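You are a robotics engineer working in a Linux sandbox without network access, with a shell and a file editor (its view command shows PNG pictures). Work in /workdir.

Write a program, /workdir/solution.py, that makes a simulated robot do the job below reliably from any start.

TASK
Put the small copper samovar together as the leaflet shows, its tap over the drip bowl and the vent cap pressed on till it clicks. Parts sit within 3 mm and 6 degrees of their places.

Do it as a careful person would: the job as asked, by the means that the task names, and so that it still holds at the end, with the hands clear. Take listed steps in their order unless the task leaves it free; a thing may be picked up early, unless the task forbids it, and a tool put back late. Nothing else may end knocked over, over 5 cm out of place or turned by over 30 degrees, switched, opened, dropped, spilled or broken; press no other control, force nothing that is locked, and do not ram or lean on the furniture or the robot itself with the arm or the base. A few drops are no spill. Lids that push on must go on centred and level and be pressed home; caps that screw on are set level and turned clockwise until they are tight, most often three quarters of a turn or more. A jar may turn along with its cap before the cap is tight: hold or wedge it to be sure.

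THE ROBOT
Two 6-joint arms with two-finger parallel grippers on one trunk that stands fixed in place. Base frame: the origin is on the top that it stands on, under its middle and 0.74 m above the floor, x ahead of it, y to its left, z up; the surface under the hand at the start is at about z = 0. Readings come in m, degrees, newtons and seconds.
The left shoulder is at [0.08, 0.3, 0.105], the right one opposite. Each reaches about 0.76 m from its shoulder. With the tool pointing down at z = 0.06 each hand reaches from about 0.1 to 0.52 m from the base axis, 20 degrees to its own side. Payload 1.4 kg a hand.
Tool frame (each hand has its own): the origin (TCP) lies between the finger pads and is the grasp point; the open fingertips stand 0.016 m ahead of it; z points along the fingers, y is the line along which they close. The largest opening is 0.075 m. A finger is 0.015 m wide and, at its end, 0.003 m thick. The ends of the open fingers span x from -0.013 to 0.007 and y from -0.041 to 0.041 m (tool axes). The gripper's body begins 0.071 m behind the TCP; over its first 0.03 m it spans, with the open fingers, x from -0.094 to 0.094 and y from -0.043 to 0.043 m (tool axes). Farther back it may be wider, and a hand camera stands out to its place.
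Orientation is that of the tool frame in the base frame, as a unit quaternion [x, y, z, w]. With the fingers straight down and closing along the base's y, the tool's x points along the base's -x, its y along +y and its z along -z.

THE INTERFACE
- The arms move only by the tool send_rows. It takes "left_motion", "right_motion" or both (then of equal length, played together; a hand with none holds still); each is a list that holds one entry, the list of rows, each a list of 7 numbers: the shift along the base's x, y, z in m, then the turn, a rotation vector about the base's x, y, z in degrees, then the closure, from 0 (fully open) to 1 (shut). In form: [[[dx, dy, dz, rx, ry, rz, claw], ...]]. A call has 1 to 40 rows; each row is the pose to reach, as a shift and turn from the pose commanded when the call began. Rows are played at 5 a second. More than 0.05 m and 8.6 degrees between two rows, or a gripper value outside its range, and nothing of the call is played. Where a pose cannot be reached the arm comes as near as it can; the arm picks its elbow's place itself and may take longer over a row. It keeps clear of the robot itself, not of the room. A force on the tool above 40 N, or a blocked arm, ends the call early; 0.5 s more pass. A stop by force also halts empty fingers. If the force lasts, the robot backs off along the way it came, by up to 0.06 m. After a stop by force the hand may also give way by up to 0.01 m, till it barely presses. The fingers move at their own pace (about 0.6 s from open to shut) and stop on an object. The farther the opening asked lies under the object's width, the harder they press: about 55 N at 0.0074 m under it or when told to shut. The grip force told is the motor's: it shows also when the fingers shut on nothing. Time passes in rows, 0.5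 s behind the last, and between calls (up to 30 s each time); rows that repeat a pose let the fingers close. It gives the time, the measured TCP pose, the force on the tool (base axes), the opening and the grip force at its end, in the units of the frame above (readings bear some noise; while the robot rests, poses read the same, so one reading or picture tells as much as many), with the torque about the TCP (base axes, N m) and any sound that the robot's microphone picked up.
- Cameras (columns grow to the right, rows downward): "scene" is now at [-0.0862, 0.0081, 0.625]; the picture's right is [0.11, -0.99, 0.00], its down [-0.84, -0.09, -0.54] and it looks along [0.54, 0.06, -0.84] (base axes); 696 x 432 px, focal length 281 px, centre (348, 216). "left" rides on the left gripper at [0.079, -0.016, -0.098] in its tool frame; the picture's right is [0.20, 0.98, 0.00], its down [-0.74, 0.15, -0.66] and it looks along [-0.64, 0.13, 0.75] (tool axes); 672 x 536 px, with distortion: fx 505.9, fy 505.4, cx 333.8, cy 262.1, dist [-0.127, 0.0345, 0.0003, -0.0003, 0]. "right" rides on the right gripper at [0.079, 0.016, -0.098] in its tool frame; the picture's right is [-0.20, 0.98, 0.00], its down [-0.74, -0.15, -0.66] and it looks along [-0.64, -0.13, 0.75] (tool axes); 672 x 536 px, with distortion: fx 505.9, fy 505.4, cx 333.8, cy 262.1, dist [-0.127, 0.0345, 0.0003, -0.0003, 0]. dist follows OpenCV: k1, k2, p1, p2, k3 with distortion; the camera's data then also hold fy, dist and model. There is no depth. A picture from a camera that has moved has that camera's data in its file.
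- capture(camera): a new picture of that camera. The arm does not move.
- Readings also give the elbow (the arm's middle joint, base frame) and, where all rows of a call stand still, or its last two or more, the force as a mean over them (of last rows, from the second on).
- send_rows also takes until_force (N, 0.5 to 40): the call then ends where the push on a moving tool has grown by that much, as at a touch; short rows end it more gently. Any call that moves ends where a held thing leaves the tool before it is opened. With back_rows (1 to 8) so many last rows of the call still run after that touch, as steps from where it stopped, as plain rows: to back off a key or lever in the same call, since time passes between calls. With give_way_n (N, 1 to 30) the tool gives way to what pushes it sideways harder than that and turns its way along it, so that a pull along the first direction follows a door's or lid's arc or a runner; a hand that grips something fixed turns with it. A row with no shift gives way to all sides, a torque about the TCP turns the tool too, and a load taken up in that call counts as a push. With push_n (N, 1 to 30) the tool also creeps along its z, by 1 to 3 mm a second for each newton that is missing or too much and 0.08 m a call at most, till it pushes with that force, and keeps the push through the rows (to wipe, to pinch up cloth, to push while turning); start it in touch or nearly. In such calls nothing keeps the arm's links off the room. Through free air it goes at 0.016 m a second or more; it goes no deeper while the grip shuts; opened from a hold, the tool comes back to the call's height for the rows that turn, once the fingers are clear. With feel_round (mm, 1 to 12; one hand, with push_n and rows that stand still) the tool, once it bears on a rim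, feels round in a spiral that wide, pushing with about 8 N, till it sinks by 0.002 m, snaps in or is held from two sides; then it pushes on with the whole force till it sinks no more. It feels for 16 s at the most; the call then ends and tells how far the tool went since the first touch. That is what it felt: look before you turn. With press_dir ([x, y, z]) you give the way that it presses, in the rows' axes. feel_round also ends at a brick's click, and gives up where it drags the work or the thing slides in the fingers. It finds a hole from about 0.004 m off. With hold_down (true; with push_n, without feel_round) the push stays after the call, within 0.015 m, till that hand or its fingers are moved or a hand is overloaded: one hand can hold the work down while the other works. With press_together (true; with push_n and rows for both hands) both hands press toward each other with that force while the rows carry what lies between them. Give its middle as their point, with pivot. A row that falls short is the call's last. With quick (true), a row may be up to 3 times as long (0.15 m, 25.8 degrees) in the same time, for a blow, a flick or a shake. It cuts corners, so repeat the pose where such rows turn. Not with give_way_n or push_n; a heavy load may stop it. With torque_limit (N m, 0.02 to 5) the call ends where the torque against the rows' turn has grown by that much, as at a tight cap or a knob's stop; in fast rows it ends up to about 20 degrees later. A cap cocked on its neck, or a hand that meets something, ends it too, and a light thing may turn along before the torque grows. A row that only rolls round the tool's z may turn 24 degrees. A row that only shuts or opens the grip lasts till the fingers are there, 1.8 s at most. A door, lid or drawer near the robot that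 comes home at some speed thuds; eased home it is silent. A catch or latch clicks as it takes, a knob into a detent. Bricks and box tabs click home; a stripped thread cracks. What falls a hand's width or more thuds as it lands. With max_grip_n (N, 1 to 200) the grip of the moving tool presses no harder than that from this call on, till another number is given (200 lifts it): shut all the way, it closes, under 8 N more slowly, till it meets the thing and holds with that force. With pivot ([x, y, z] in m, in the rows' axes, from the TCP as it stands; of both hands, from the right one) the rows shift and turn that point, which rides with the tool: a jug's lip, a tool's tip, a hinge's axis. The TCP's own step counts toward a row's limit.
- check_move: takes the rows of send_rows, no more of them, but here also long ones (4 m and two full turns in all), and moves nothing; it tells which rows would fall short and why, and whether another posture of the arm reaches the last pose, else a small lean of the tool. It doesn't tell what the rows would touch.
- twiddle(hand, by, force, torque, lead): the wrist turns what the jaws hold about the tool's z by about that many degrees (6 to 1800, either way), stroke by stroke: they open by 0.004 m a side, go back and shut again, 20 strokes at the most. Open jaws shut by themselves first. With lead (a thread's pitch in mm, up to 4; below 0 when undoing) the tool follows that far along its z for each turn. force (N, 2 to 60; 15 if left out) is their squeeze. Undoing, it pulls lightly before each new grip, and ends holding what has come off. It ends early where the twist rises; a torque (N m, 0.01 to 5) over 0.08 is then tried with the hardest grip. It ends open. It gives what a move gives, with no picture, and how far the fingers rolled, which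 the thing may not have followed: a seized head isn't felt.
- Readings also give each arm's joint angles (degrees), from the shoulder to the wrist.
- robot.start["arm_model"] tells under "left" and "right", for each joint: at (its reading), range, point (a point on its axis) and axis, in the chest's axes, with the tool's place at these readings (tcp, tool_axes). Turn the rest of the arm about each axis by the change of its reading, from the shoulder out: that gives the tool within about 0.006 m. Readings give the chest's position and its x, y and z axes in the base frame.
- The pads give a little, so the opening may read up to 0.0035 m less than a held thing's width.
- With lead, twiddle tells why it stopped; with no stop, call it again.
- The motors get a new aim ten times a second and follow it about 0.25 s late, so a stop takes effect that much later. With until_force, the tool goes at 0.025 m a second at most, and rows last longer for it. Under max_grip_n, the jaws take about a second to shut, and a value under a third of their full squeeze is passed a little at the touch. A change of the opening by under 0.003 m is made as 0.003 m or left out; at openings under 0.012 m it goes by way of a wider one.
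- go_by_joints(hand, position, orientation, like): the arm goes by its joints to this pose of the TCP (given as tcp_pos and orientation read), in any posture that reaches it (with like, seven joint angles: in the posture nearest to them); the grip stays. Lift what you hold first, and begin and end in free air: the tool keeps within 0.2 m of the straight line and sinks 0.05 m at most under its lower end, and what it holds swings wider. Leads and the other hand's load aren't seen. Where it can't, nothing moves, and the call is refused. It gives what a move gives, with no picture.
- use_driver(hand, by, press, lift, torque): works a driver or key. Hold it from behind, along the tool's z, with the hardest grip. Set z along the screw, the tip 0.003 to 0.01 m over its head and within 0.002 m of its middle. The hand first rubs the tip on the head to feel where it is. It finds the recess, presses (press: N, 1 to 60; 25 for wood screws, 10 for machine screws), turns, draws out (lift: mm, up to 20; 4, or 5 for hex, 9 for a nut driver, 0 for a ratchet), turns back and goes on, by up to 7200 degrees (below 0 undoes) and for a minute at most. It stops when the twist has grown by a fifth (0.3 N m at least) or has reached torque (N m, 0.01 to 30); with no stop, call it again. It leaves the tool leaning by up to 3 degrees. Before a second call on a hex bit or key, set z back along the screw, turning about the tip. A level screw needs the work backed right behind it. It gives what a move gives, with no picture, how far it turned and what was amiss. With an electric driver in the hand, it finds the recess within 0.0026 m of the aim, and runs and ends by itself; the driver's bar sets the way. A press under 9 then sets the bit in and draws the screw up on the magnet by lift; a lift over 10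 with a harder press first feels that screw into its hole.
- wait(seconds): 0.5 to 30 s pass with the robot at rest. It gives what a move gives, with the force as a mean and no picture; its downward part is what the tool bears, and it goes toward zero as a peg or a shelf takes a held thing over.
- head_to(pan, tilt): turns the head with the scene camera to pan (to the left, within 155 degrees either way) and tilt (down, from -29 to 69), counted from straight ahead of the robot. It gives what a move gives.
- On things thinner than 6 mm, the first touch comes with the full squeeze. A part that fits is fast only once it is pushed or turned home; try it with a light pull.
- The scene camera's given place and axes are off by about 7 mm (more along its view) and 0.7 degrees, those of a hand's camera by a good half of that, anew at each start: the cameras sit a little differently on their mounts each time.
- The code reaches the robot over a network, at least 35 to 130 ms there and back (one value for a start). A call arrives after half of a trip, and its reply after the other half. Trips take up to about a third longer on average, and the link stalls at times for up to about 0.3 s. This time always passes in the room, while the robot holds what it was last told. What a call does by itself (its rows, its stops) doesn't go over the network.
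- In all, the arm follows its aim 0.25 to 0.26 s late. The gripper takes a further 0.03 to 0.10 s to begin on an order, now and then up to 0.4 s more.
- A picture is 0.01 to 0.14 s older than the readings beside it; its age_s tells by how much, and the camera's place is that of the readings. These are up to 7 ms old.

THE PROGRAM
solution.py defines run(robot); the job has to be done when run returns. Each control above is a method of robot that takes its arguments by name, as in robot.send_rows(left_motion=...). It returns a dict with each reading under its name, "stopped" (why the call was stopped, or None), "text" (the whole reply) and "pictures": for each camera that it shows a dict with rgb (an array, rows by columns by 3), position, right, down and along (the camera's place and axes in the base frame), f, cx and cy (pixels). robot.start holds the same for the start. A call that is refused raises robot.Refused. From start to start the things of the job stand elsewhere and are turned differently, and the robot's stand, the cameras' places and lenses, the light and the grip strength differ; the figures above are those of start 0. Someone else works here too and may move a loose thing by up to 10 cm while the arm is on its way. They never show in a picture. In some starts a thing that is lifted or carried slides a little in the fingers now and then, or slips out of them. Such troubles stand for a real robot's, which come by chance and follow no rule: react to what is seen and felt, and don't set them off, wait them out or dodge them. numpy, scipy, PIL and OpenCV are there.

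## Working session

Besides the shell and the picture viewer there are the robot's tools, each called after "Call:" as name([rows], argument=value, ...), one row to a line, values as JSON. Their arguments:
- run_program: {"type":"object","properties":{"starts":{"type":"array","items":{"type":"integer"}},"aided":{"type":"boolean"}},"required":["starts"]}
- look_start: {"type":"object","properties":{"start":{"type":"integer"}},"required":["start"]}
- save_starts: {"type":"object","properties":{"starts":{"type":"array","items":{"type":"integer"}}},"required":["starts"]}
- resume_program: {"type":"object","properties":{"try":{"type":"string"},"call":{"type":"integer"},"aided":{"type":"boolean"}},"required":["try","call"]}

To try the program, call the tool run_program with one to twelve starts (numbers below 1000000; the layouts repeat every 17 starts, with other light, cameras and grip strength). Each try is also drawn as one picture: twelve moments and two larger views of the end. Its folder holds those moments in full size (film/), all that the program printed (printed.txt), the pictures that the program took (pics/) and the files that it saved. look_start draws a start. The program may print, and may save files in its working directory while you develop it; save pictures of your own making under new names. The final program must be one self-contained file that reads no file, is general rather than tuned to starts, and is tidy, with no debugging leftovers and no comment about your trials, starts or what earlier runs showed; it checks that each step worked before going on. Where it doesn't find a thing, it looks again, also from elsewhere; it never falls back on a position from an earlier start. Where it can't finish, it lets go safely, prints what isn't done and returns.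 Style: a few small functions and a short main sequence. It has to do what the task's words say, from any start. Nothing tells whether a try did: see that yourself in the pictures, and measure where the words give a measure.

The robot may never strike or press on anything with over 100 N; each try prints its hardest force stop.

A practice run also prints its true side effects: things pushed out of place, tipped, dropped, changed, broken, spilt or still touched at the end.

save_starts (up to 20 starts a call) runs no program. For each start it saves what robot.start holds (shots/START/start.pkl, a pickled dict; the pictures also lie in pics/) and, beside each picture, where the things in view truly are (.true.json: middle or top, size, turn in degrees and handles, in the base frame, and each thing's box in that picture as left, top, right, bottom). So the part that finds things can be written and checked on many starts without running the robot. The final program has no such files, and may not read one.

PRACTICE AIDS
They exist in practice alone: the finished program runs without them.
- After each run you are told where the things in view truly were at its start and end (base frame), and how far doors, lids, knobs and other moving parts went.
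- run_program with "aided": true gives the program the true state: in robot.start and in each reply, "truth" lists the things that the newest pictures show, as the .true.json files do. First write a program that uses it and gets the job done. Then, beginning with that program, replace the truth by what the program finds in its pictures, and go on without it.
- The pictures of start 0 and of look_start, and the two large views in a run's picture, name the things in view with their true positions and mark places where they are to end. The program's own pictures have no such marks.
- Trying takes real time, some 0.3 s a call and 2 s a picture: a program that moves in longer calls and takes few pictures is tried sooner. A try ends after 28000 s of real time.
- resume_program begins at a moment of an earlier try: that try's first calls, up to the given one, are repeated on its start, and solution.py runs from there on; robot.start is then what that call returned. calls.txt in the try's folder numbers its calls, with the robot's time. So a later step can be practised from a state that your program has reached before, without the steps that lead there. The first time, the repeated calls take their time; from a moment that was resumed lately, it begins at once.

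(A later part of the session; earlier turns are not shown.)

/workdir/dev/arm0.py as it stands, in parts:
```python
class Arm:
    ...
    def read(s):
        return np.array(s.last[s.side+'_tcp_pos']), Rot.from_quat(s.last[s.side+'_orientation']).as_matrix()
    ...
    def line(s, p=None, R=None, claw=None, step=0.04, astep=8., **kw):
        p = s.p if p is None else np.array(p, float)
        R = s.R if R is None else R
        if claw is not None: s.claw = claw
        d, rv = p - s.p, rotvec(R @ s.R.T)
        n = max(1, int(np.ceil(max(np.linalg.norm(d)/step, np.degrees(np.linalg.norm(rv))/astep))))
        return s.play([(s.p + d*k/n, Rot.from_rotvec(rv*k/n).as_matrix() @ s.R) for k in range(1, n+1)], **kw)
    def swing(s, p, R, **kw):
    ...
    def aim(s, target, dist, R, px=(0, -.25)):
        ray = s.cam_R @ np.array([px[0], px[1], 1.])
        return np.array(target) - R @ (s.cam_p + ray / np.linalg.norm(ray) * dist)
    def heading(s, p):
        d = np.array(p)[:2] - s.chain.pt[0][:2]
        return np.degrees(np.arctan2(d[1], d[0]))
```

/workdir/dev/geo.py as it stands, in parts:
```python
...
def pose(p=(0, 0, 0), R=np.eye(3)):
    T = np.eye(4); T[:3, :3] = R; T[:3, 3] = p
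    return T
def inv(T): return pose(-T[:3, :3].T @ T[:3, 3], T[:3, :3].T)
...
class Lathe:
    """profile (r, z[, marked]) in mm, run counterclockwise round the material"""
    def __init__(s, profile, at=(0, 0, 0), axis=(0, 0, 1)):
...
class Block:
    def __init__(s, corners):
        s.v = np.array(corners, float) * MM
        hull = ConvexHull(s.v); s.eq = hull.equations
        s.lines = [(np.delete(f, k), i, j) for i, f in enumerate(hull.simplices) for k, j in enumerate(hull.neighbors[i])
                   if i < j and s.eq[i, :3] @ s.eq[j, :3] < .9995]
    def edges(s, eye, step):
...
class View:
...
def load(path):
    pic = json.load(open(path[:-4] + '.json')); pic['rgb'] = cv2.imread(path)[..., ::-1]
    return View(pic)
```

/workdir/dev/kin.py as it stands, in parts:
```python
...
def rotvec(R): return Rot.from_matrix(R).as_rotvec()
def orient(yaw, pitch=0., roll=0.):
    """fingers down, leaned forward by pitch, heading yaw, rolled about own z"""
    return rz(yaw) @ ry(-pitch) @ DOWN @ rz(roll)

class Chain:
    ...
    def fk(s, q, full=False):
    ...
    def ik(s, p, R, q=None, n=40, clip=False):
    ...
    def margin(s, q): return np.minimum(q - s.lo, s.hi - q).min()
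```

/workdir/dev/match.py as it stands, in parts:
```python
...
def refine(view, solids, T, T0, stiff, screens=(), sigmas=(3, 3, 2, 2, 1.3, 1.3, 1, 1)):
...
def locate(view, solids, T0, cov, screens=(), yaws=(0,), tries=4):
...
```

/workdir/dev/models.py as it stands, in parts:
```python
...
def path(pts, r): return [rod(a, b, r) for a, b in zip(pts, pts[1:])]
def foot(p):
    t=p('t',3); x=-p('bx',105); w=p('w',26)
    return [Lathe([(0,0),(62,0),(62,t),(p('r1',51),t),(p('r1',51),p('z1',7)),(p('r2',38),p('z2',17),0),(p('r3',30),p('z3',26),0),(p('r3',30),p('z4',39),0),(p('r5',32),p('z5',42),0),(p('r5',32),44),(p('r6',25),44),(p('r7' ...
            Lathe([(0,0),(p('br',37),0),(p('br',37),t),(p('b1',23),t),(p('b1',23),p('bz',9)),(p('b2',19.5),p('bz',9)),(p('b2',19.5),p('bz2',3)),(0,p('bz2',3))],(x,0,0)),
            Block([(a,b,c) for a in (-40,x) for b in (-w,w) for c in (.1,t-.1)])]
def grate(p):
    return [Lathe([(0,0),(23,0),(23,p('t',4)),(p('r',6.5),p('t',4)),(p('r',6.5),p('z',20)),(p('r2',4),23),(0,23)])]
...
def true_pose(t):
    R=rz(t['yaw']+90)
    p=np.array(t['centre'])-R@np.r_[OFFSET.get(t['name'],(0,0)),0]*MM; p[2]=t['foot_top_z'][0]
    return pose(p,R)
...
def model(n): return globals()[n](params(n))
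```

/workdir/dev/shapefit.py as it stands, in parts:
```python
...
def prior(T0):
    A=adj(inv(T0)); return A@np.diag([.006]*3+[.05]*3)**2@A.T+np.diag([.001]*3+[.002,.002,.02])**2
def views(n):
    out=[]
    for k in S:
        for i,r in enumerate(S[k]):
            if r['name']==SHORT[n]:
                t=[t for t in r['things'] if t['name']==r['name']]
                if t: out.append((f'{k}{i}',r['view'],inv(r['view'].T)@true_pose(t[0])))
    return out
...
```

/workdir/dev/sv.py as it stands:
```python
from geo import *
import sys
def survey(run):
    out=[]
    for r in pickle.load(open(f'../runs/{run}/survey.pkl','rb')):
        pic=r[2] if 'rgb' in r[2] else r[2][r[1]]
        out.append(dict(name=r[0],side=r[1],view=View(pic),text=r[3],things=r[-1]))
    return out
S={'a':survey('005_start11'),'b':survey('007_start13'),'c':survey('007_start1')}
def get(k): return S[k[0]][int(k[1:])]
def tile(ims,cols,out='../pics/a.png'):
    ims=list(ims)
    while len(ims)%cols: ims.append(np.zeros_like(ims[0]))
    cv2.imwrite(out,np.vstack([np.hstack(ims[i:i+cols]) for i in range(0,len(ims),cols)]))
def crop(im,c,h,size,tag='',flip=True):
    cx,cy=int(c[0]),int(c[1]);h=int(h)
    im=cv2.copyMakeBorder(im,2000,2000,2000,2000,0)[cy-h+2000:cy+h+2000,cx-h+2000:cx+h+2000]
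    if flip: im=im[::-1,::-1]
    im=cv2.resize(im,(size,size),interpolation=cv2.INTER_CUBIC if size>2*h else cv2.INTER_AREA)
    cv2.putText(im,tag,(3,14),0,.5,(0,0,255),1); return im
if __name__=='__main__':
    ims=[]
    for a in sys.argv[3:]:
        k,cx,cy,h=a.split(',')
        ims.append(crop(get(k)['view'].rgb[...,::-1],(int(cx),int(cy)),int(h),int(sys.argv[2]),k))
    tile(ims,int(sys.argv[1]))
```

View /workdir/pics/a.png

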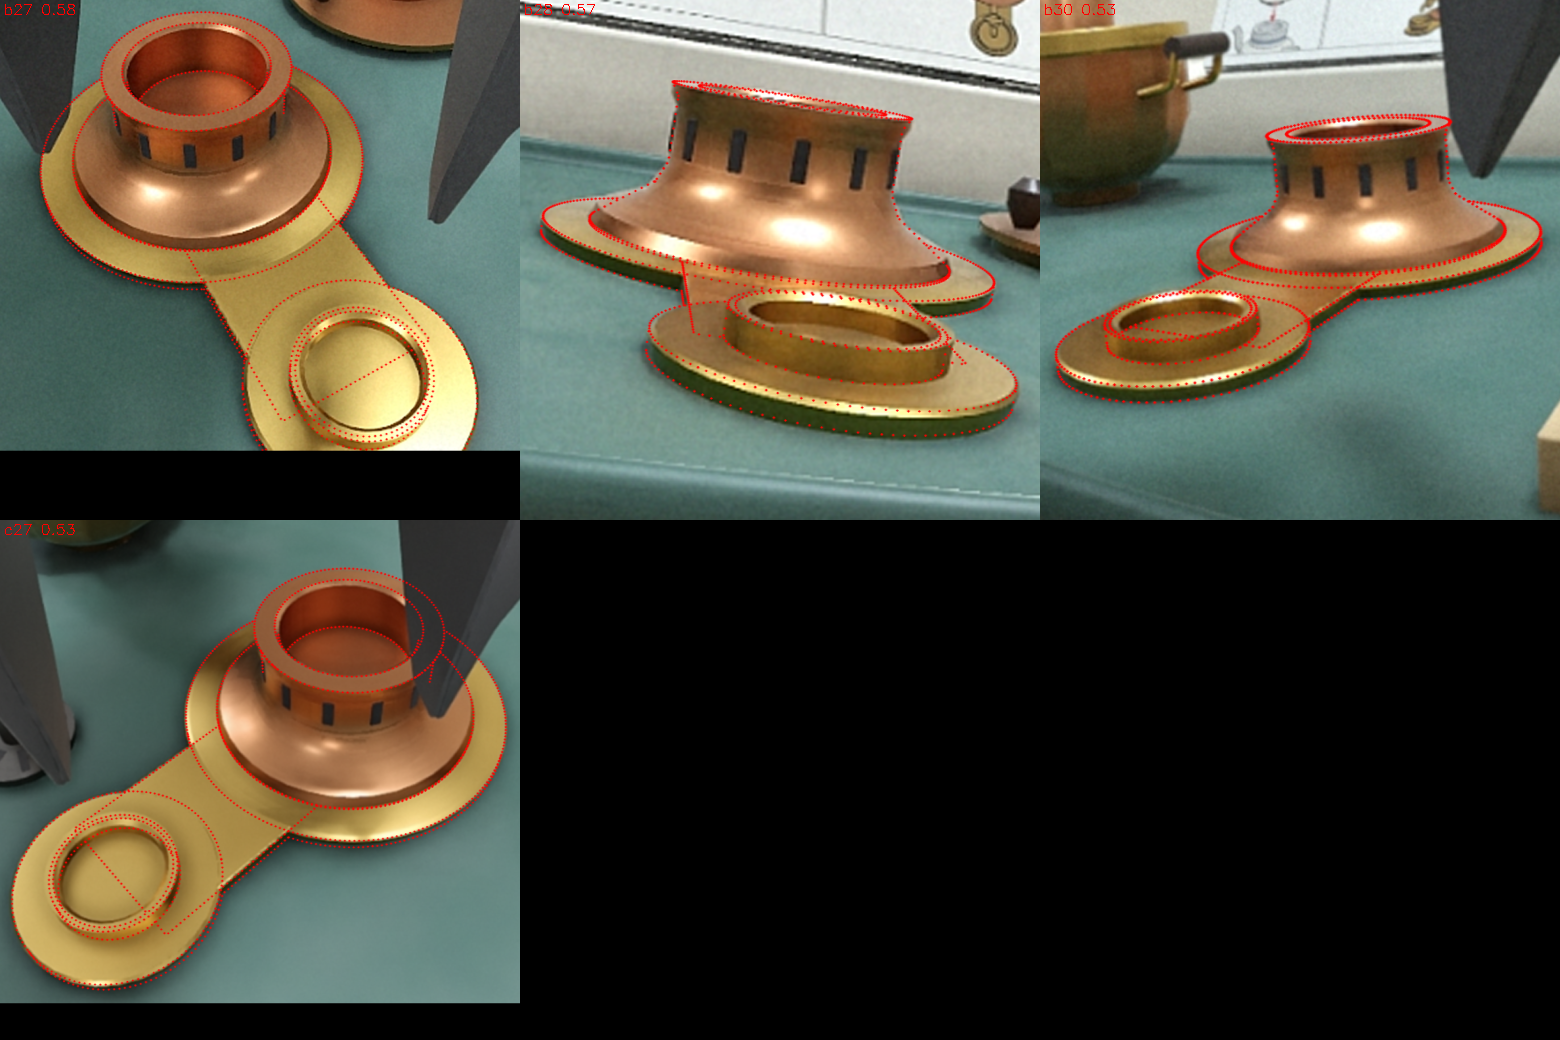

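```bash
cd /workdir/dev; python3 - <<'E'
import re
s=open('geo.py').read()
s=s.replace("""    def __init__(s, corners):
        s.v""","""    def __init__(s, corners, drawn=True):
        s.v""").replace("if i < j and s.eq","if drawn and i < j and s.eq")
open('geo.py','w').write(s)
s=open('models.py').read()
a=s.index('def foot'); b=s.index('def grate')
s=s[:a]+'''def foot(p):
    t=4; x=-108; w=26
    return [Lathe([(0,0),(62,0),(62,t),(p('r1',50),t),(p('r1b',48),p('z1',8),1),(p('r2',36),p('z2',16),0),(p('r3',31),p('z3',24),0),(p('r3',31),p('z4',40),0),(p('r5',33),44),(p('r6',26),44,1),(p('r7',24.5),p('z7',42.3),1),(p('r7',24.5),p('z8',22)),(0,p('z8',22))]),
            Lathe([(0,0),(34,0),(34,t),(p('b1',20.5),t),(p('b1',20.5),p('bz',10)),(p('b2',19),p('bz',10)),(p('b3',17.5),p('bz3',8.5)),(p('b3',17.5),t),(0,t)],(x,0,0)),
            Block([(a,b,c) for a in (-50,-85) for b in (-w,w) for c in (0,t+.8)],False)]
'''+s[b:]
open('models.py','w').write(s)
E
rm shape_foot.json; export OMP_NUM_THREADS=1 OPENBLAS_NUM_THREADS=1
cat > sf.sh <<'E'
#!/bin/bash
# sf.sh name opts...  -> pics/s_name.png
export OMP_NUM_THREADS=1 OPENBLAS_NUM_THREADS=1
OUT=../pics/s_$1.png python3 shapefit.py "$@"
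E
chmod +x sf.sh; sed -i "s|def tile(ims,cols,out='../pics/a.png'):|import os\ndef tile(ims,cols,out=os.environ.get('OUT','../pics/a.png')):|" sv.py
(./sf.sh foot fit=1.5,1 show=b27,b28,b30,c27; ./sf.sh grate fit=4,2,1 show=a0,a2,b1,c1; ./sf.sh bowl fit=4,2,1;  ./sf.sh crown fit=4,2,1 skip=b17,b18 ) & (./sf.sh infuser fit=4,2,1 skip=a16; ./sf.sh top fit=4,2,1 skip=c19,c20,c21 show=a18,a20,b21,b22; ./sf.sh cap fit=4,2,1 show=a21,b24,b25,c24); wait
python3 -c "
import cv2,numpy as np
cv2.imwrite('../pics/a.png',np.vstack([cv2.imread(f'../pics/s_{n}.png')[:380] for n in 'grate bowl crown infuser'.split()]))"
```

```text
infuser r0=16.4? r=17.8 z0=0.8 z1=29.9 r2=16.1 ri=14.8 z2=36.3? z3=2.7?
a15:0.70 a17:0.55 c17:0.54 c18:0.67
top r0=12.2? z0=6.1 z1=7.9 k0=5.1 z2=11.3 k1=6.8 z3=22.8 k2=4.0
a18:0.93 a19:0.81 a20:0.75 b21:0.76 b22:0.72 b23:0.74
cap r=7.6 z=13.8 r2=2.9
a21:0.71 b24:0.67 b25:0.70 b26:0.65 c22:0.65 c23:0.64 c24:0.77
foot r1=49.5 r1b=48.0 z1=8.7 r2=34.4 z2=15.0? r3=30.8 z3=22.7? z4=40.5 r5=33.0 r6=25.9 r7=24.6 z7=42.0 z8=21.6 b1=20.5 bz=10.0 b2=19.3 b3=17.5 bz3=8.5
a22:0.68 a23:0.53 b27:0.64 b28:0.61 b29:0.52 b30:0.35 b31:0.27 c25:0.57 c26:0.57 c27:0.55 c28:0.57 c29:0.66
grate t=4.3 r=6.1 z=20.8? r2=5.0
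a0:0.58 a1:0.66 a2:0.65 b0:0.70 b1:0.76 c0:0.41 c1:0.17
bowl r0=16.8? z0=6.0? r=28.2 z1=14.0 ri=25.5 z2=12.1 z3=10.0?
a3:0.80 a4:0.75 a5:0.73
crown ri=16.5 zl=28.0 zi=18.7 rb=21.4 r0=26.1 z0=19.7? r=30.1 z1=25.6 r2=25.1 r3=23.2 z3=34.0
a10:0.79 a11:0.81 a12:0.68 c12:0.75
```

View /workdir/pics/a.png

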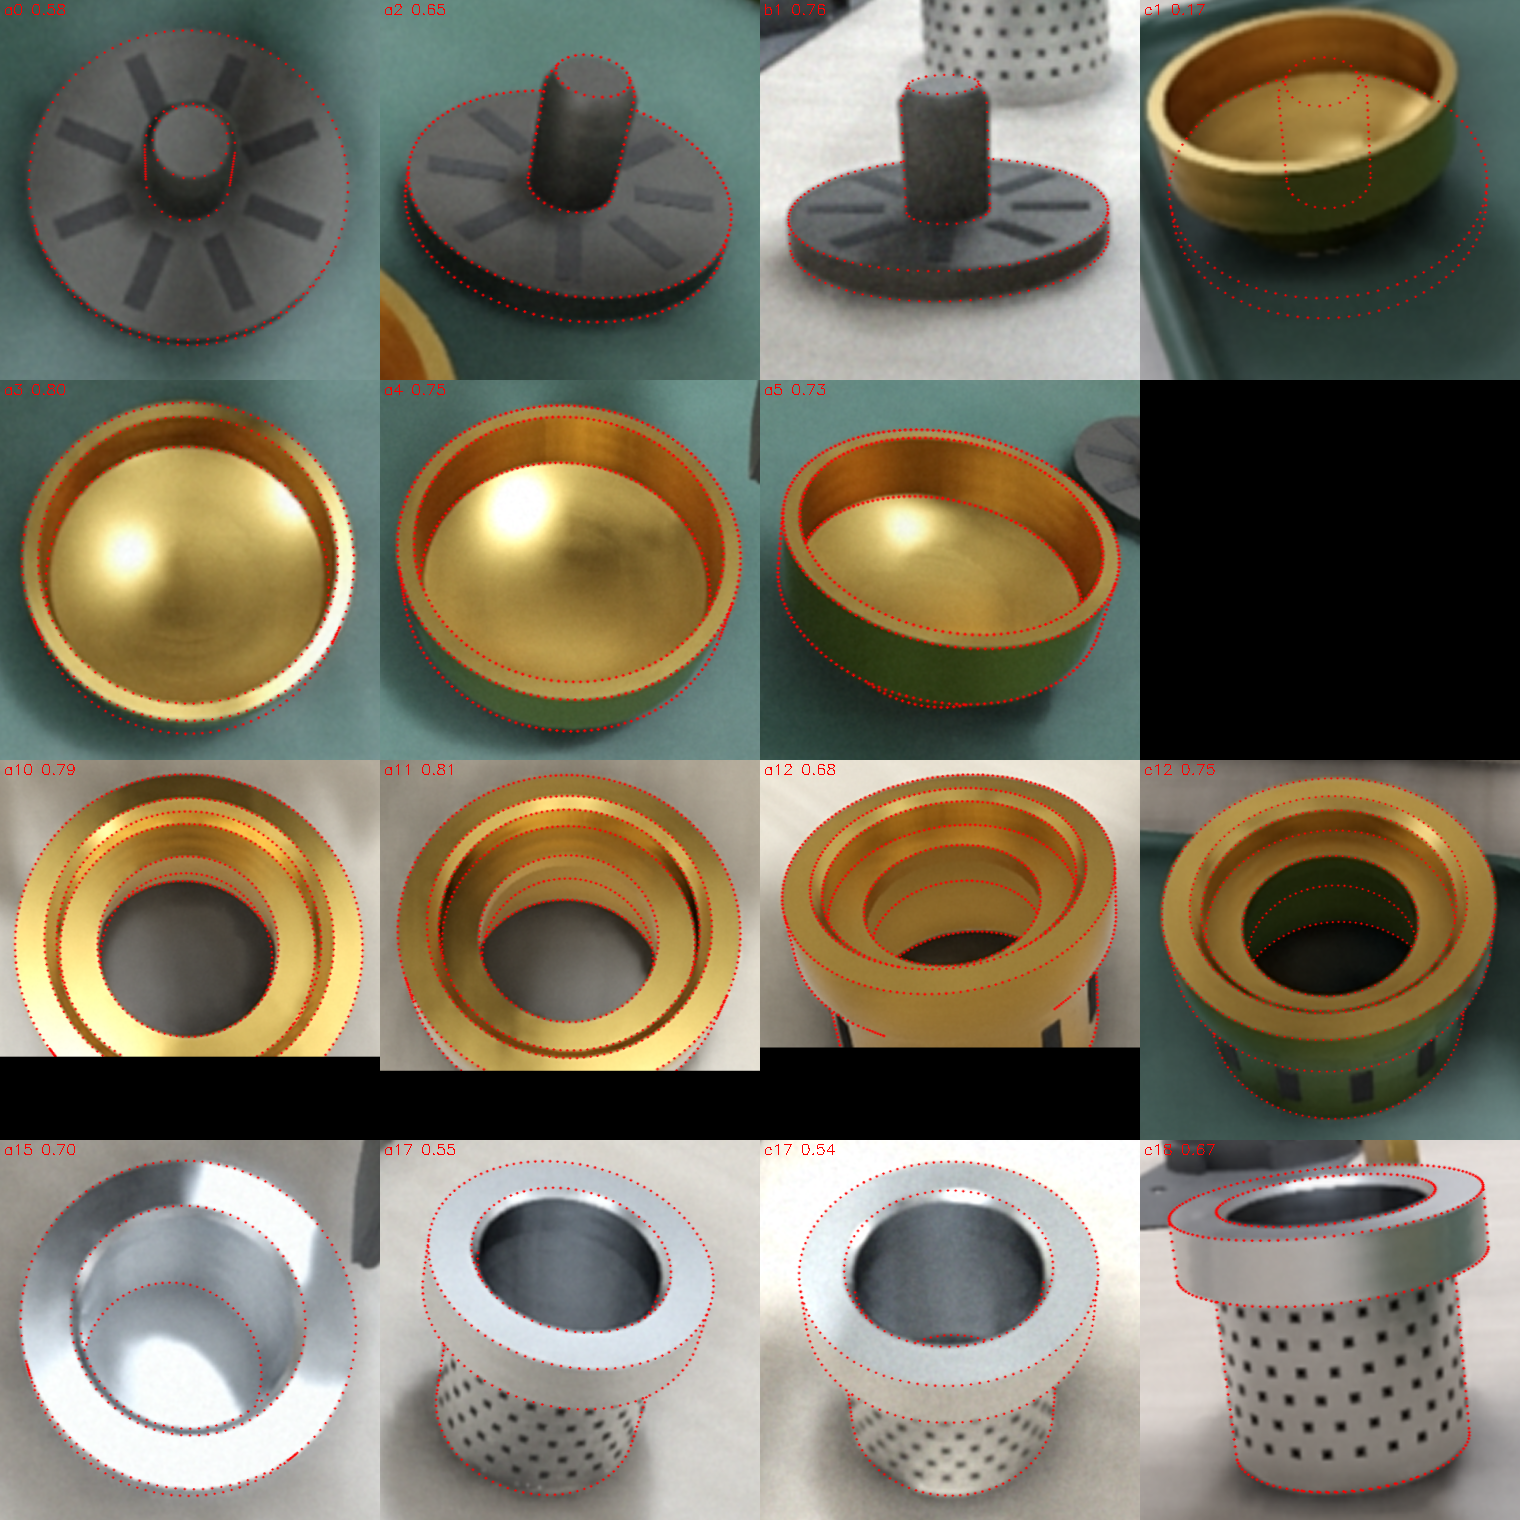

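```bash
cd /workdir/dev; (./sf.sh tank fit=5,3,2,1 show=b2,b4,c3,c5;  ./sf.sh key fit=3,2,1 show=a7,b8,b9,b11 ) & (./sf.sh lid fit=4,2,1 show=a8,b12,b13,b15; ./sf.sh pot fit=5,3,2,1 show=a13,b20,c15,c16); wait
python3 -c "
import cv2,numpy as np
cv2.imwrite('../pics/a.png',np.vstack([cv2.imread(f'../pics/s_{n}.png')[:380] for n in 'tank key lid pot'.split()]))"
```

```text
lid k0=5.8 kz0=11.1? k1=7.0 kz1=21.3 k2=1.3 ri=20.4 zt=22.6 r0=55.4 z0=5.6 z1=7.6 rc=26.0 z2=9.7 ky=47.0 vr=3.8 vz=15.4 vx=43.1
a8:0.73 a9:0.76 b12:0.70 b13:0.70 b14:0.71 b15:0.42 b16:0.39 c8:0.71 c9:0.66 c10:0.71 c11:0.66
pot r0=22.1 z0=8.2 r1=27.9 z1=11.8 r2=35.7 z2=19.2 r3=37.7 z3=31.1 r4=34.2 z4=40.0 rn=23.2 z5=46.3 z6=52.5 z7=55.9 ri=18.6 ri2=18.8 zi=54.0? zi2=44.0 s0=22.8 s1=50.0 s2=29.3 s3=54.6 s4=45.4 s5=62.5 s6=52.0 sr=4.5 h0=41.9 h1=51.6 h2=46.3 h3=59.0 h4=41.5 h5=60.8 h6=30.4 h7=54.8 h8=21.9 h9=18.1 hr=3.9
a13:0.56 a14:0.58 b19:0.55 b20:0.56 c13:0.51 c14:0.56 c15:0.57 c16:0.56
tank tx=84.0 tz=46.1 hy=78.9 hz=76.9 hw=19.1 r0=23.3 z0=5.8 r1=44.8 z1=20.0 r2=53.2 z2=35.7 r3=56.3 z3=53.1? z4=80.0 r5=58.9 z5=89.2 r6=54.8 rc=19.7 zc=127.2 rc2=16.7 rc3=16.6 t0=25.0? t1=5.9? tr=9.7 t2=26.1 ti=6.2 pz=38.3 pr=1.7 s0=34.2? s1=101.6? s2=32.3 s3=107.3 s4=28.5? s5=17.1 sr=3.6 hr=5.4 ax=16.0 az=58.5 ay=73.6 az2=61.2 ar=0.6
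a6:0.60 b2:0.55 b3:0.56 b4:0.52 b5:0.45 c2:0.57 c3:0.46 c4:0.39 c5:0.53 c6:0.51
key hr=14.3 hc=30.5 ht=2.7 r0=3.6 r=4.5 z0=2.0? z1=14.0 rc=8.8 z2=16.8 z3=19.9? hv=12.9
a7:0.57 b6:0.65 b7:0.63 b8:0.67 b9:0.57 b10:0.60 b11:0.63 c7:0.58
```

View /workdir/pics/a.png

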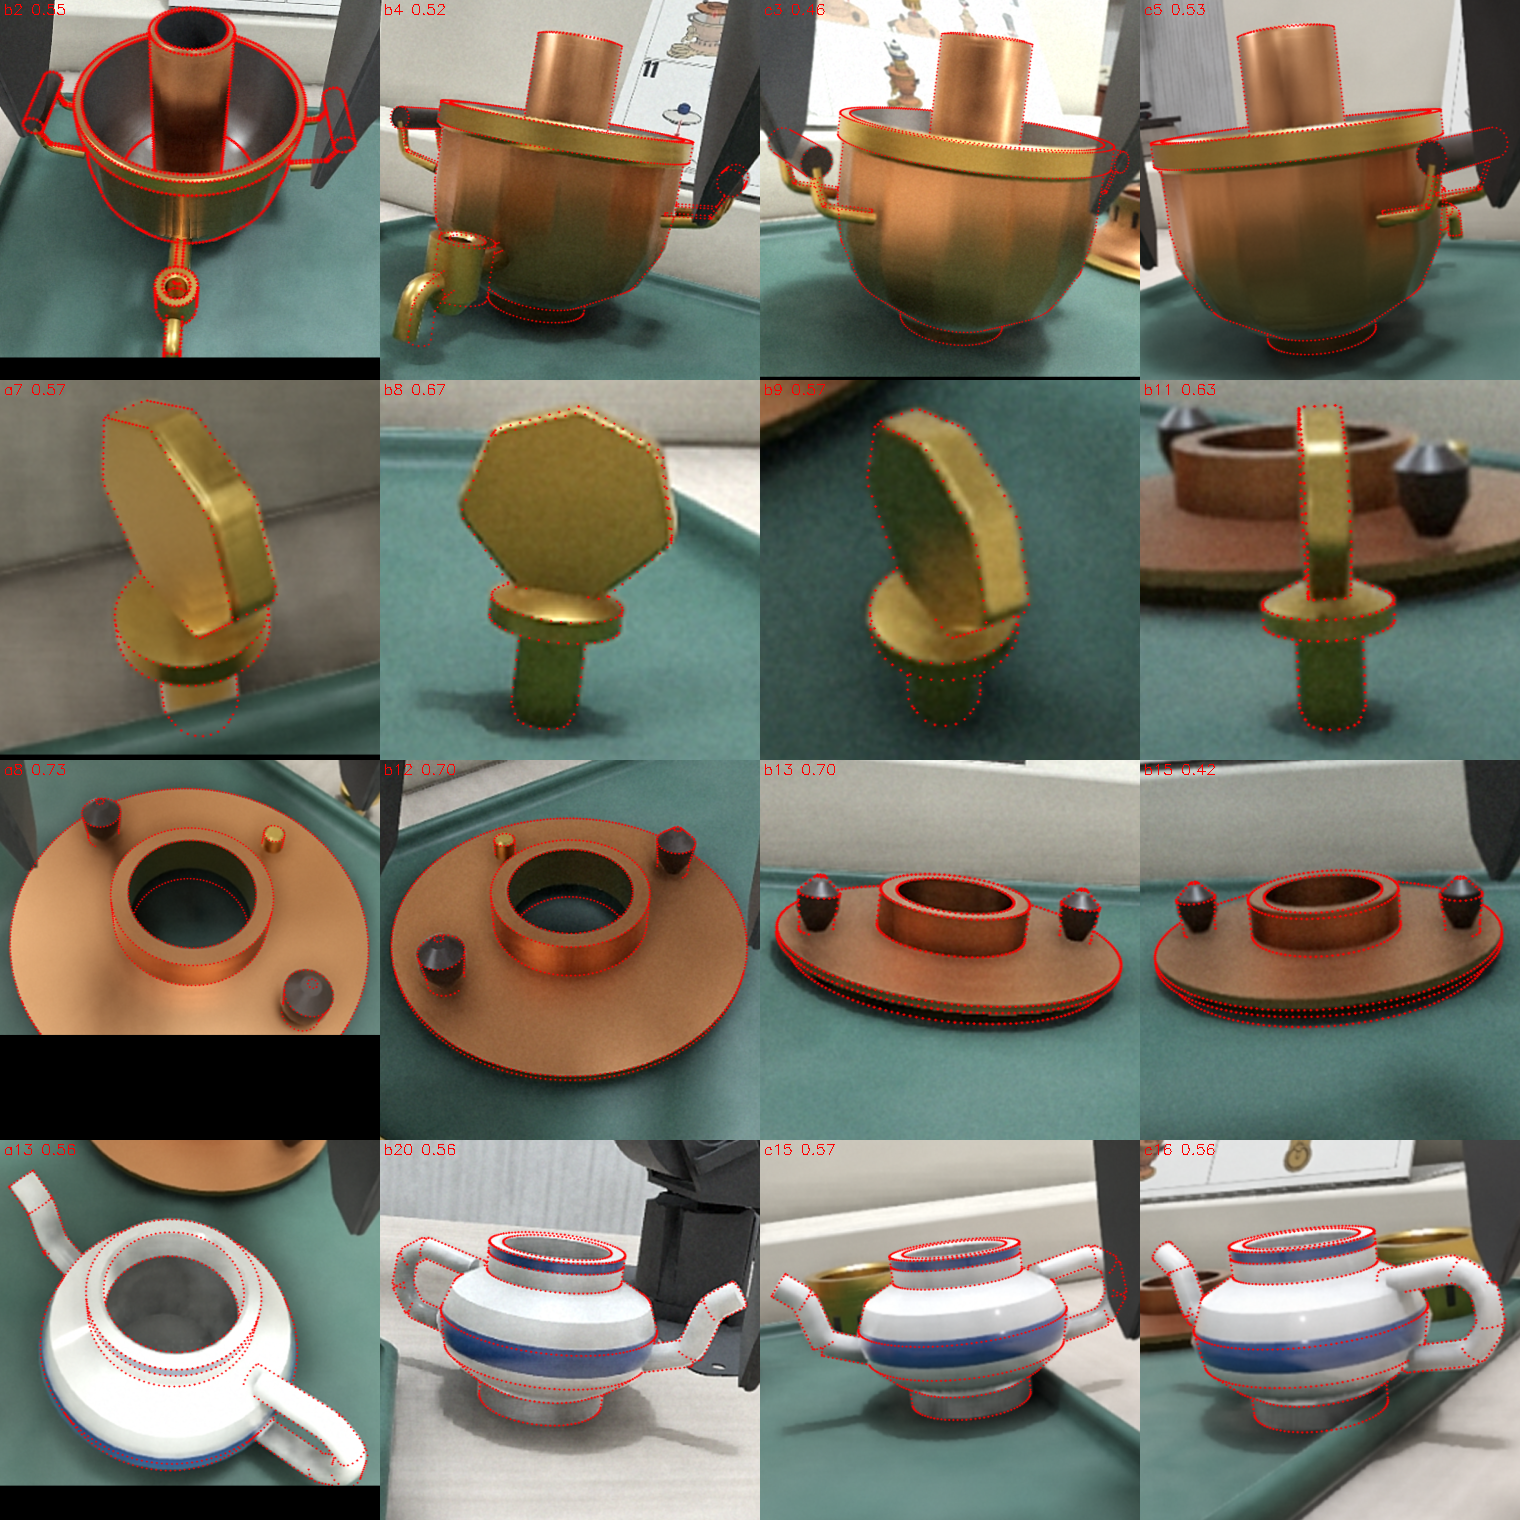

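```bash
cd /workdir/dev; cat > cal0.py <<'E'
from shapefit import *
from scipy.optimize import least_squares
import re
def field(text,k): return np.array(json.loads(re.search(re.escape(k)+r': (.*)',text).group(1)))
obs={}
for n in 'foot lid tank pot crown bowl grate infuser top'.split():
    sol=model(n); Ts=pickle.load(open(f'poses_{n}.pkl','rb'))
    for k,v,T0 in views(n):
        if k not in Ts: continue
        T,info,sc=refine(v,sol,Ts[k],T0,np.linalg.inv(prior(T0)),sigmas=(1,1))
        if sc<.5: continue
        r=get(k); side=r['side']
        Tt=pose(field(r['text'],side+'_tcp_pos'),Rot.from_quat(field(r['text'],side+'_orientation')).as_matrix())
        W=v.T@T0
        obs.setdefault((k[0],side),[]).append(dict(k=k,n=n,T=T,info=info,W=W,cam=v.T,tool=Tt,q=field(r['text'],side+'_joint angles')[[0,1,3,4,5,6]]))
pickle.dump(obs,open('obs0.pkl','wb'))
for key,os_ in obs.items():
    print(key)
    for o in os_:
        if o['n'] not in('foot','lid','tank','pot'): continue
        camtrue=o['W']@inv(o['T']); tooltrue=camtrue@inv(o['cam'])@o['tool']
        print('  %-4s %-5s'%(o['k'],o['n']),o['q'].round(0),'dp',((tooltrue[:3,3]-o['tool'][:3,3])*1000).round(1),'drot(tool)',np.degrees(rotvec(o['tool'][:3,:3].T@tooltrue[:3,:3])).round(1))
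E
python3 cal0.py
```

```text
('a', 'left')
  a22  foot  [44. 34. 64. 76. 93. 33.] dp [ 0.4 17.7 -2.3] drot(tool) [-2.7  5.1 -2.4]
  a23  foot  [ 40.  10. 102.  44.  80. -22.] dp [  2.6  24.5 -10.4] drot(tool) [ 3.9  5.7 -0.5]
  a6   tank  [ 12.  12.  80.  69.  83. -21.] dp [-6.   7.6 -7. ] drot(tool) [ 3.   5.6 -2.9]
('b', 'left')
  b27  foot  [33. 10. 96. 69. 90. -8.] dp [ 0.1 -7.3 -6.6] drot(tool) [-0.5 -2.  -0.9]
  b28  foot  [ 64. -38. 153.  30. 122.  36.] dp [ 0.6 -8.2 -1.3] drot(tool) [-0.1 -1.8 -1.1]
  b12  lid   [40. 45. 46. 78. 89. -9.] dp [ -1.6 -10.3  -8.2] drot(tool) [-0.8 -1.6 -1.2]
  b13  lid   [ 56.  -1. 118.  31. 108.  25.] dp [ 2.2 -9.1 -3. ] drot(tool) [-0.2 -1.2 -1.3]
  b2   tank  [ 1. 10. 81. 84. 90. -8.] dp [ 3.7 -4.7 -5.1] drot(tool) [-0.1 -1.9 -1.5]
  b3   tank  [-33. -18. 132.  45.  48. -59.] dp [ 1.  -5.7  2.3] drot(tool) [-0.4 -1.3 -0.6]
  b4   tank  [ 24. -33. 143.  32. 117.  29.] dp [3.4 1.1 1.9] drot(tool) [ 1.8 -1.1 -0.2]
  b19  pot   [78. 34. 63. 72. 89. -9.] dp [-8.3 -6.6 -5.5] drot(tool) [-0.3  1.1  0.5]
  b20  pot   [ 62.  10. 108.  37.  63. -44.] dp [-6.2 -4.8 -3.5] drot(tool) [-0.1  0.2  0.9]
('b', 'right')
  b29  foot  [54. 41. 52. 76. 89. -9.] dp [-11.1  10.3   1.8] drot(tool) [ 1.7 -2.4 -1.3]
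  b14  lid   [35. 41. 52. 81. 90. -9.] dp [-6.2  2.1  1.7] drot(tool) [ 0.9 -2.7 -4.5]
('c', 'left')
  c25  foot  [45. 24. 77. 74. 90. -9.] dp [ 4.5 -9.2  4.9] drot(tool) [-0.6 -0.8  0.5]
  c26  foot  [ 66. -23. 140.  27. 113.  28.] dp [-0.5 -3.3  9.2] drot(tool) [-0.  -0.8  1.6]
  c8   lid   [47. 47. 34. 83. 88. -9.] dp [ 2.3 -9.   4.3] drot(tool) [-0.6 -0.6  1.8]
  c9   lid   [ 60.  15. 101.  32. 106.  22.] dp [ 1.2 -4.6  8.4] drot(tool) [-0.2 -0.2  1.1]
  c2   tank  [16.  6. 85. 79. 89. -9.] dp [ 6.8 -3.7  7.2] drot(tool) [-0.6 -0.7  0.9]
  c13  pot   [ 48.  40.  60.  53.  64. -41.] dp [-0.7  3.   4.9] drot(tool) [-0.9 -2.   2.6]
('c', 'right')
  c27  foot  [47. 27. 73. 74. 90. -8.] dp [-0.7  1.5 -1.3] drot(tool) [-1.9 -0.5 -1.4]
  c28  foot  [ 64. -17. 139.  21. 111.  25.] dp [-4.1 -4.4 -1.5] drot(tool) [-1.9  1.1 -4. ]
  c29  foot  [ 21.  -6. 121.  44.  59. -53.] dp [2.  0.9 3.9] drot(tool) [-1.  -1.8 -4.1]
  c10  lid   [24. 27. 75. 72. 90. -9.] dp [ 0.9 -2.5 -1.4] drot(tool) [-2.2 -0.7 -3. ]
  c11  lid   [ 46. -20. 133.  36. 111.  31.] dp [-5.1  1.2 -0.1] drot(tool) [-1.5  1.6 -2.6]
  c5   tank  [ 64.  19.  98.  20. 108.  18.] dp [ 0.3 -4.6 -4. ] drot(tool) [-2.3  1.6 -4.1]
  c6   tank  [ 38.  29.  81.  36.  56. -39.] dp [3.2 0.1 2.1] drot(tool) [-1.9 -0.6 -4.3]
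  c14  pot   [  7.   1. 104.  69.  90.  -8.] dp [ 0.1 -1.5  3.4] drot(tool) [-2.6  0.1 -3.3]
  c15  pot   [ 28. -38. 149.  34. 114.  30.] dp [-8.1 -4.5  2.3] drot(tool) [-3.5  2.  -4.9]
  c16  pot   [-26. -24. 140.  45.  53. -59.] dp [ 1.1 -0.6  7.6] drot(tool) [-0.2 -1.5 -3.2]
('a', 'right')
  a8   lid   [ 24.  38.  60.  77.  88. -33.] dp [ 3.5 11.8 -0.8] drot(tool) [ 3.1 -2.   0.1]
  a9   lid   [26. 16. 92. 49. 99. 21.] dp [5.6 6.  5.9] drot(tool) [ 0.3 -3.3  0.4]
  a13  pot   [ 22.  11.  96.  73.  90. -31.] dp [ 4.6 10.7  0.1] drot(tool) [ 2.7 -2.2  0.2]
  a14  pot   [ 26. -15. 124.  49. 101.  25.] dp [5.6 5.3 9.1] drot(tool) [-0.3 -2.5  0.1]
```

```bash
cd /workdir; cat dev/kin.py dev/arm0.py > solution.py; cat >> solution.py <<'E'

BODY = np.array([[0,.04,.016],[0,-.04,.016],[0,0,.016],[-.02,.045,-.02],[-.02,-.045,-.02],[-.09,.045,-.07],[-.09,-.045,-.07],[0,.045,-.07],[0,-.045,-.07],[.1,.02,-.095],[.1,-.02,-.095],[.05,0,-.12],[-.04,0,-.07],[-.04,0,-.15]])
def clear(p, R, things):
    pts = p + BODY @ R.T
    d = pts[:,2].min() - .01
    for t in things:
        if 'tray' in t['name'] or 'leaf' in t['name']: continue
        r = max(t['size'][:2]) / 2 * 1.1
        dd = np.maximum(np.linalg.norm(pts[:,:2] - t['centre'][:2], axis=1) - r, pts[:,2] - t['foot_top_z'][1])
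        d = min(d, dd.min())
    return d

def run(robot):
    L, Rr = Arm(robot, 'left'), Arm(robot, 'right')
    things = robot.start['truth']
    log = []
    rng = np.random.default_rng(1)
    def home(a): a.swing([.30, .3 if a is L else -.3, .25], orient(0, 30))
    for a in (L, Rr): home(a)
    def snap(a, tag):
        r = robot.capture(camera=a.side)
        log.append((tag, a.side, r['pictures'][a.side], a.last['text'], r['truth']))
    def free(a, q0, q1):
        return all(clear(*a.chain.fk(q0 + (q1 - q0) * k), things) > .03 for k in np.linspace(0, 1, 15))
    c = np.array([t for t in things if 'foot' in t['name']][0]['centre']) + [.01, 0, 0]
    for a in (L, Rr):
        sg = 1 if a is L else -1
        for claw in (.25, .5, .75, 1, 0):
            a.line(claw=claw, hold=4); snap(a, 'fingers')
        qh = a.q.copy(); n = 0; path = []
        while n < 22:
            R = orient(a.heading(c) + rng.uniform(-60, 60), rng.uniform(0, 45), rng.uniform(-70, 70))
            p = a.aim(c, rng.uniform(.22, .36), R, (rng.uniform(-.1, .1), rng.uniform(-.2, -.1)))
            cam = p + R @ a.cam_p
            if not (np.linalg.norm(cam[:2] - a.chain.pt[0][:2]) > .14 and p[1] * sg > -.1 and p[0] < .52 and np.linalg.norm(p[:2]) > .17 and cam[2] > .09 and clear(p, R, things) > .04): continue
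            q, e = a.chain.ik(p, R, qh)
            if e > 1e-3 or a.chain.margin(q) < 7 or not free(a, a.q, q): continue
            a.swing(p, R, hold=2); snap(a, 'samovar foot'); n += 1
            if n in (3, 12):
                for s in (1, -1):
                    a.swing(*a.chain.fk(q + s * np.array([3, 2, 2, 3, 3, 5])))
                    a.swing(p, R, hold=2); snap(a, 'samovar foot')
        a.swing(a.p + [0, 0, 0], a.R)
        a.swing([*a.p[:2], .22], orient(a.heading(a.p), 40))
        home(a)
    pickle.dump(log, open('survey.pkl', 'wb'))
E
```

```text
(no output)
```

Call:
run_program(starts=[11,6,14], aided=true)

```text
start 11: the program ran to its end; ended at 177 s after 140 calls; force stops 0; side effects: none; picture: runs/008_start11/film.png
truly, at the start (base frame, m): iron grate middle [0.3, 0.11, 0.018], turned -94.0 degrees; brass drip bowl middle [0.285, 0.187, 0.019], turned 138.0 degrees; copper samovar tank middle [0.455, 0.19, 0.07], turned -88.0 degrees; brass tap key middle [0.555, -0.137, 0.022], turned 19.0 degrees; copper samovar lid middle [0.46, -0.13, 0.02], turned -90.0 degrees; brass crown middle [0.353, -0.365, 0.018], turned -66.0 degrees; small white teapot middle [0.345, -0.205, 0.034], turned -90.0 degrees; steel tea infuser middle [0.151, 0.157, 0.02], turned 138.0 degrees; small teapot lid middle [0.117, -0.069, 0.013], turned -176.0 degrees; brass vent cap middle [0.494, 0.002, 0.015], turned -140.0 degrees; samovar foot middle [0.36, 0.01, 0.028], turned -90.0 degrees; green tray middle [0.38, 0.01, 0.01], turned -90.0 degrees; samovar leaflet middle [0.692, -0.006, 0.193], turned -92.0 degrees
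truly, at the end (base frame, m): iron grate middle [0.3, 0.11, 0.018], turned -94.0 degrees; brass drip bowl middle [0.285, 0.187, 0.019], turned 138.0 degrees; copper samovar tank middle [0.455, 0.19, 0.07], turned -88.0 degrees; brass tap key middle [0.555, -0.137, 0.022], turned 19.0 degrees; copper samovar lid middle [0.46, -0.13, 0.02], turned -90.0 degrees; brass crown middle [0.353, -0.365, 0.018], turned -66.0 degrees; small white teapot middle [0.345, -0.205, 0.034], turned -90.0 degrees; steel tea infuser middle [0.151, 0.157, 0.02], turned 138.0 degrees; small teapot lid middle [0.117, -0.069, 0.013], turned -176.0 degrees; brass vent cap middle [0.494, 0.002, 0.015], turned -140.0 degrees; samovar foot middle [0.36, 0.01, 0.028], turned -90.0 degrees; green tray middle [0.38, 0.01, 0.01], turned -90.0 degrees

start 6: the program ran to its end; ended at 180 s after 140 calls; force stops 0; side effects: none; picture: runs/008_start6/film.png
truly, at the start (base frame, m): iron grate middle [0.264, 0.246, 0.018], turned 110.0 degrees; brass drip bowl middle [0.376, 0.358, 0.013], turned -64.0 degrees; copper samovar tank middle [0.429, 0.2, 0.07], turned -90.0 degrees; brass tap key middle [0.102, 0.005, 0.022], turned -64.0 degrees; copper samovar lid middle [0.46, -0.13, 0.02], turned -90.0 degrees; brass crown middle [0.449, -0.372, 0.018], turned -142.0 degrees; small white teapot middle [0.345, -0.205, 0.034], turned -90.0 degrees; steel tea infuser middle [0.154, -0.098, 0.02], turned -151.0 degrees; small teapot lid middle [0.143, -0.203, 0.013], turned 165.0 degrees; brass vent cap middle [0.317, -0.308, 0.009], turned 112.0 degrees; samovar foot middle [0.36, 0.01, 0.028], turned -90.0 degrees; green tray middle [0.38, 0.01, 0.01], turned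 -90.0 degrees; samovar leaflet middle [0.686, 0.016, 0.193], turned -89.0 degrees
truly, at the end (base frame, m): iron grate middle [0.264, 0.246, 0.018], turned 110.0 degrees; brass drip bowl middle [0.376, 0.358, 0.013], turned -64.0 degrees; copper samovar tank middle [0.429, 0.2, 0.07], turned -90.0 degrees; brass tap key middle [0.102, 0.005, 0.022], turned -64.0 degrees; copper samovar lid middle [0.46, -0.13, 0.02], turned -90.0 degrees; brass crown middle [0.449, -0.372, 0.018], turned -142.0 degrees; small white teapot middle [0.345, -0.205, 0.034], turned -90.0 degrees; steel tea infuser middle [0.094, -0.103, 0.02], turned -151.0 degrees; small teapot lid middle [0.143, -0.203, 0.013], turned 165.0 degrees; brass vent cap middle [0.317, -0.308, 0.009], turned 112.0 degrees; samovar foot middle [0.36, 0.01, 0.028], turned -90.0 degrees; green tray middle [0.38, 0.01, 0.01], turned -90.0 degrees

start 14: the program ran to its end; ended at 170 s after 140 calls; force stops 0; side effects: none; picture: runs/008_start14/film.png
truly, at the start (base frame, m): iron grate middle [0.148, 0.013, 0.012], turned 93.0 degrees; brass drip bowl middle [0.267, 0.358, 0.019], turned -149.0 degrees; copper samovar tank middle [0.431, 0.417, 0.07], turned 168.0 degrees; brass tap key middle [0.202, -0.002, 0.022], turned -98.0 degrees; copper samovar lid middle [0.46, -0.03, 0.02], turned -90.0 degrees; brass crown middle [0.47, -0.15, 0.024], turned -90.0 degrees; small white teapot middle [0.345, -0.105, 0.034], turned -90.0 degrees; steel tea infuser middle [0.185, 0.146, 0.02], turned 26.0 degrees; small teapot lid middle [0.45, -0.271, 0.013], turned -152.0 degrees; brass vent cap middle [0.374, 0.2, 0.015], turned 173.0 degrees; samovar foot middle [0.36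, 0.11, 0.028], turned -90.0 degrees; green tray middle [0.38, 0.11, 0.01], turned -90.0 degrees; samovar leaflet middle [0.699, 0.114, 0.193], turned -88.0 degrees
truly, at the end (base frame, m): iron grate middle [0.148, 0.013, 0.012], turned 93.0 degrees; brass drip bowl middle [0.267, 0.358, 0.019], turned -149.0 degrees; copper samovar tank middle [0.431, 0.417, 0.07], turned 168.0 degrees; brass tap key middle [0.202, -0.002, 0.022], turned -98.0 degrees; copper samovar lid middle [0.46, -0.03, 0.02], turned -90.0 degrees; brass crown middle [0.47, -0.15, 0.024], turned -90.0 degrees; small white teapot middle [0.345, -0.105, 0.034], turned -90.0 degrees; steel tea infuser middle [0.185, 0.146, 0.02], turned 26.0 degrees; small teapot lid middle [0.45, -0.271, 0.013], turned -152.0 degrees; brass vent cap middle [0.374, 0.2, 0.015], turned 173.0 degrees; samovar foot middle [0.36, 0.11, 0.028], turned -90.0 degrees; green tray middle [0.38, 0.11, 0.01], turned -90.0 degrees; samovar leaflet middle [0.699, 0.114, 0.193], turned -88.0 degrees
```

```bash
cd /workdir/dev; cat > cal1.py <<'E'
from match import *
from models import *
import re,sys
def field(text,k): return np.array(json.loads(re.search(re.escape(k)+r': (.*)',text).group(1)))
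def adj(T):
    R,p=T[:3,:3],T[:3,3]; A=np.zeros((6,6)); A[:3,:3]=A[3:,3:]=R; A[:3,3:]=np.cross(p,R.T).T
    return A
def prior(T0):
    A=adj(inv(T0)); return A@np.diag([.008]*3+[.05]*3)**2@A.T+np.diag([.001]*3+[.002,.002,.02])**2
if __name__=='__main__':
  sol=model('foot')
  for st in sys.argv[1:]:
    obs={}
    for i,(tag,side,pic,text,things) in enumerate(pickle.load(open(f'../runs/008_start{st}/survey.pkl','rb'))):
        if tag=='fingers': continue
        v=View(pic); W=true_pose([t for t in things if t['name']==tag][0]); T0=inv(v.T)@W
        T,info,sc=locate(v,sol,T0,prior(T0),tries=6)
        T,info,sc=refine(v,sol,T,T0,np.linalg.inv(prior(T0)),sigmas=(5,4,3,3,2,2,1.3,1.3,1,1))
        Tt=pose(field(text,side+'_tcp_pos'),Rot.from_quat(field(text,side+'_orientation')).as_matrix())
        obs.setdefault(side,[]).append(dict(k=i,T=T,info=info,sc=sc,W=W,cam=v.T,tool=Tt,q=field(text,side+'_joint angles')[[0,1,3,4,5,6]]))
    pickle.dump(obs,open(f'obs_{st}.pkl','wb'))
    for side in obs: print(st,side,' '.join('%.2f'%o['sc'] for o in obs[side]))
E
export OMP_NUM_THREADS=1; (python3 cal1.py 11 6 & python3 cal1.py 14; wait)
python3 - <<'E'
import pickle,cv2,numpy as np
L=[r for r in pickle.load(open('../runs/008_start6/survey.pkl','rb')) if r[0]=='fingers']
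ims=[]
for i in (4,1,3,9):
    im=cv2.resize((255*(L[i][2]['rgb'][150:,:,::-1]/255.)**.6).astype(np.uint8),None,fx=1.25,fy=1.25,interpolation=cv2.INTER_CUBIC)
    for x in range(0,672,50): cv2.putText(im,str(x),(int(x*1.25),10),0,.35,(0,0,255)); cv2.line(im,(int(x*1.25),0),(int(x*1.25),8),(0,0,255))
    for y in range(150,536,50): cv2.putText(im,str(y),(0,int((y-150)*1.25)),0,.35,(0,0,255)); cv2.line(im,(0,int((y-150)*1.25)),(8,int((y-150)*1.25)),(0,0,255))
    ims.append(im); print([l for l in L[i][3].split('\n') if L[i][1]+'_opening' in l])
cv2.imwrite('../pics/a.png',np.vstack([np.hstack(ims[:2]),np.hstack(ims[2:])]))
E
```

```text
14 left 0.64 0.63 0.70 0.69 0.71 0.69 0.62 0.68 0.67 0.58 0.65 0.67 0.64 0.59 0.60 0.60 0.67 0.65 0.66 0.71 0.67 0.71 0.72 0.67 0.74 0.69
14 right 0.62 0.70 0.66 0.64 0.64 0.69 0.64 0.72 0.61 0.62 0.70 0.70 0.66 0.59 0.59 0.58 0.56 0.64 0.59 0.59 0.61 0.60 0.63 0.68 0.62 0.67
11 left 0.65 0.64 0.68 0.68 0.69 0.64 0.63 0.64 0.69 0.75 0.68 0.65 0.64 0.74 0.74 0.74 0.66 0.64 0.60 0.69 0.58 0.72 0.65 0.68 0.60 0.69
11 right 0.72 0.70 0.73 0.69 0.73 0.72 0.64 0.75 0.74 0.71 0.72 0.72 0.66 0.75 0.74 0.75 0.72 0.72 0.73 0.63 0.67 0.71 0.71 0.70 0.73 0.70
6 left 0.67 0.66 0.67 0.66 0.67 0.56 0.65 0.66 0.69 0.73 0.65 0.73 0.71 0.66 0.67 0.67 0.66 0.69 0.53 0.72 0.66 0.62 0.66 0.72 0.52 0.71
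6 right 0.63 0.76 0.66 0.67 0.69 0.71 0.71 0.75 0.65 0.74 0.67 0.75 0.62 0.68 0.67 0.67 0.67 0.68 0.75 0.69 0.69 0.70 0.69 0.69 0.65 0.65
['left_opening: 0.0748']
['left_opening: 0.0381']
['left_opening: 0.0']
['right_opening: 0.0748']
```

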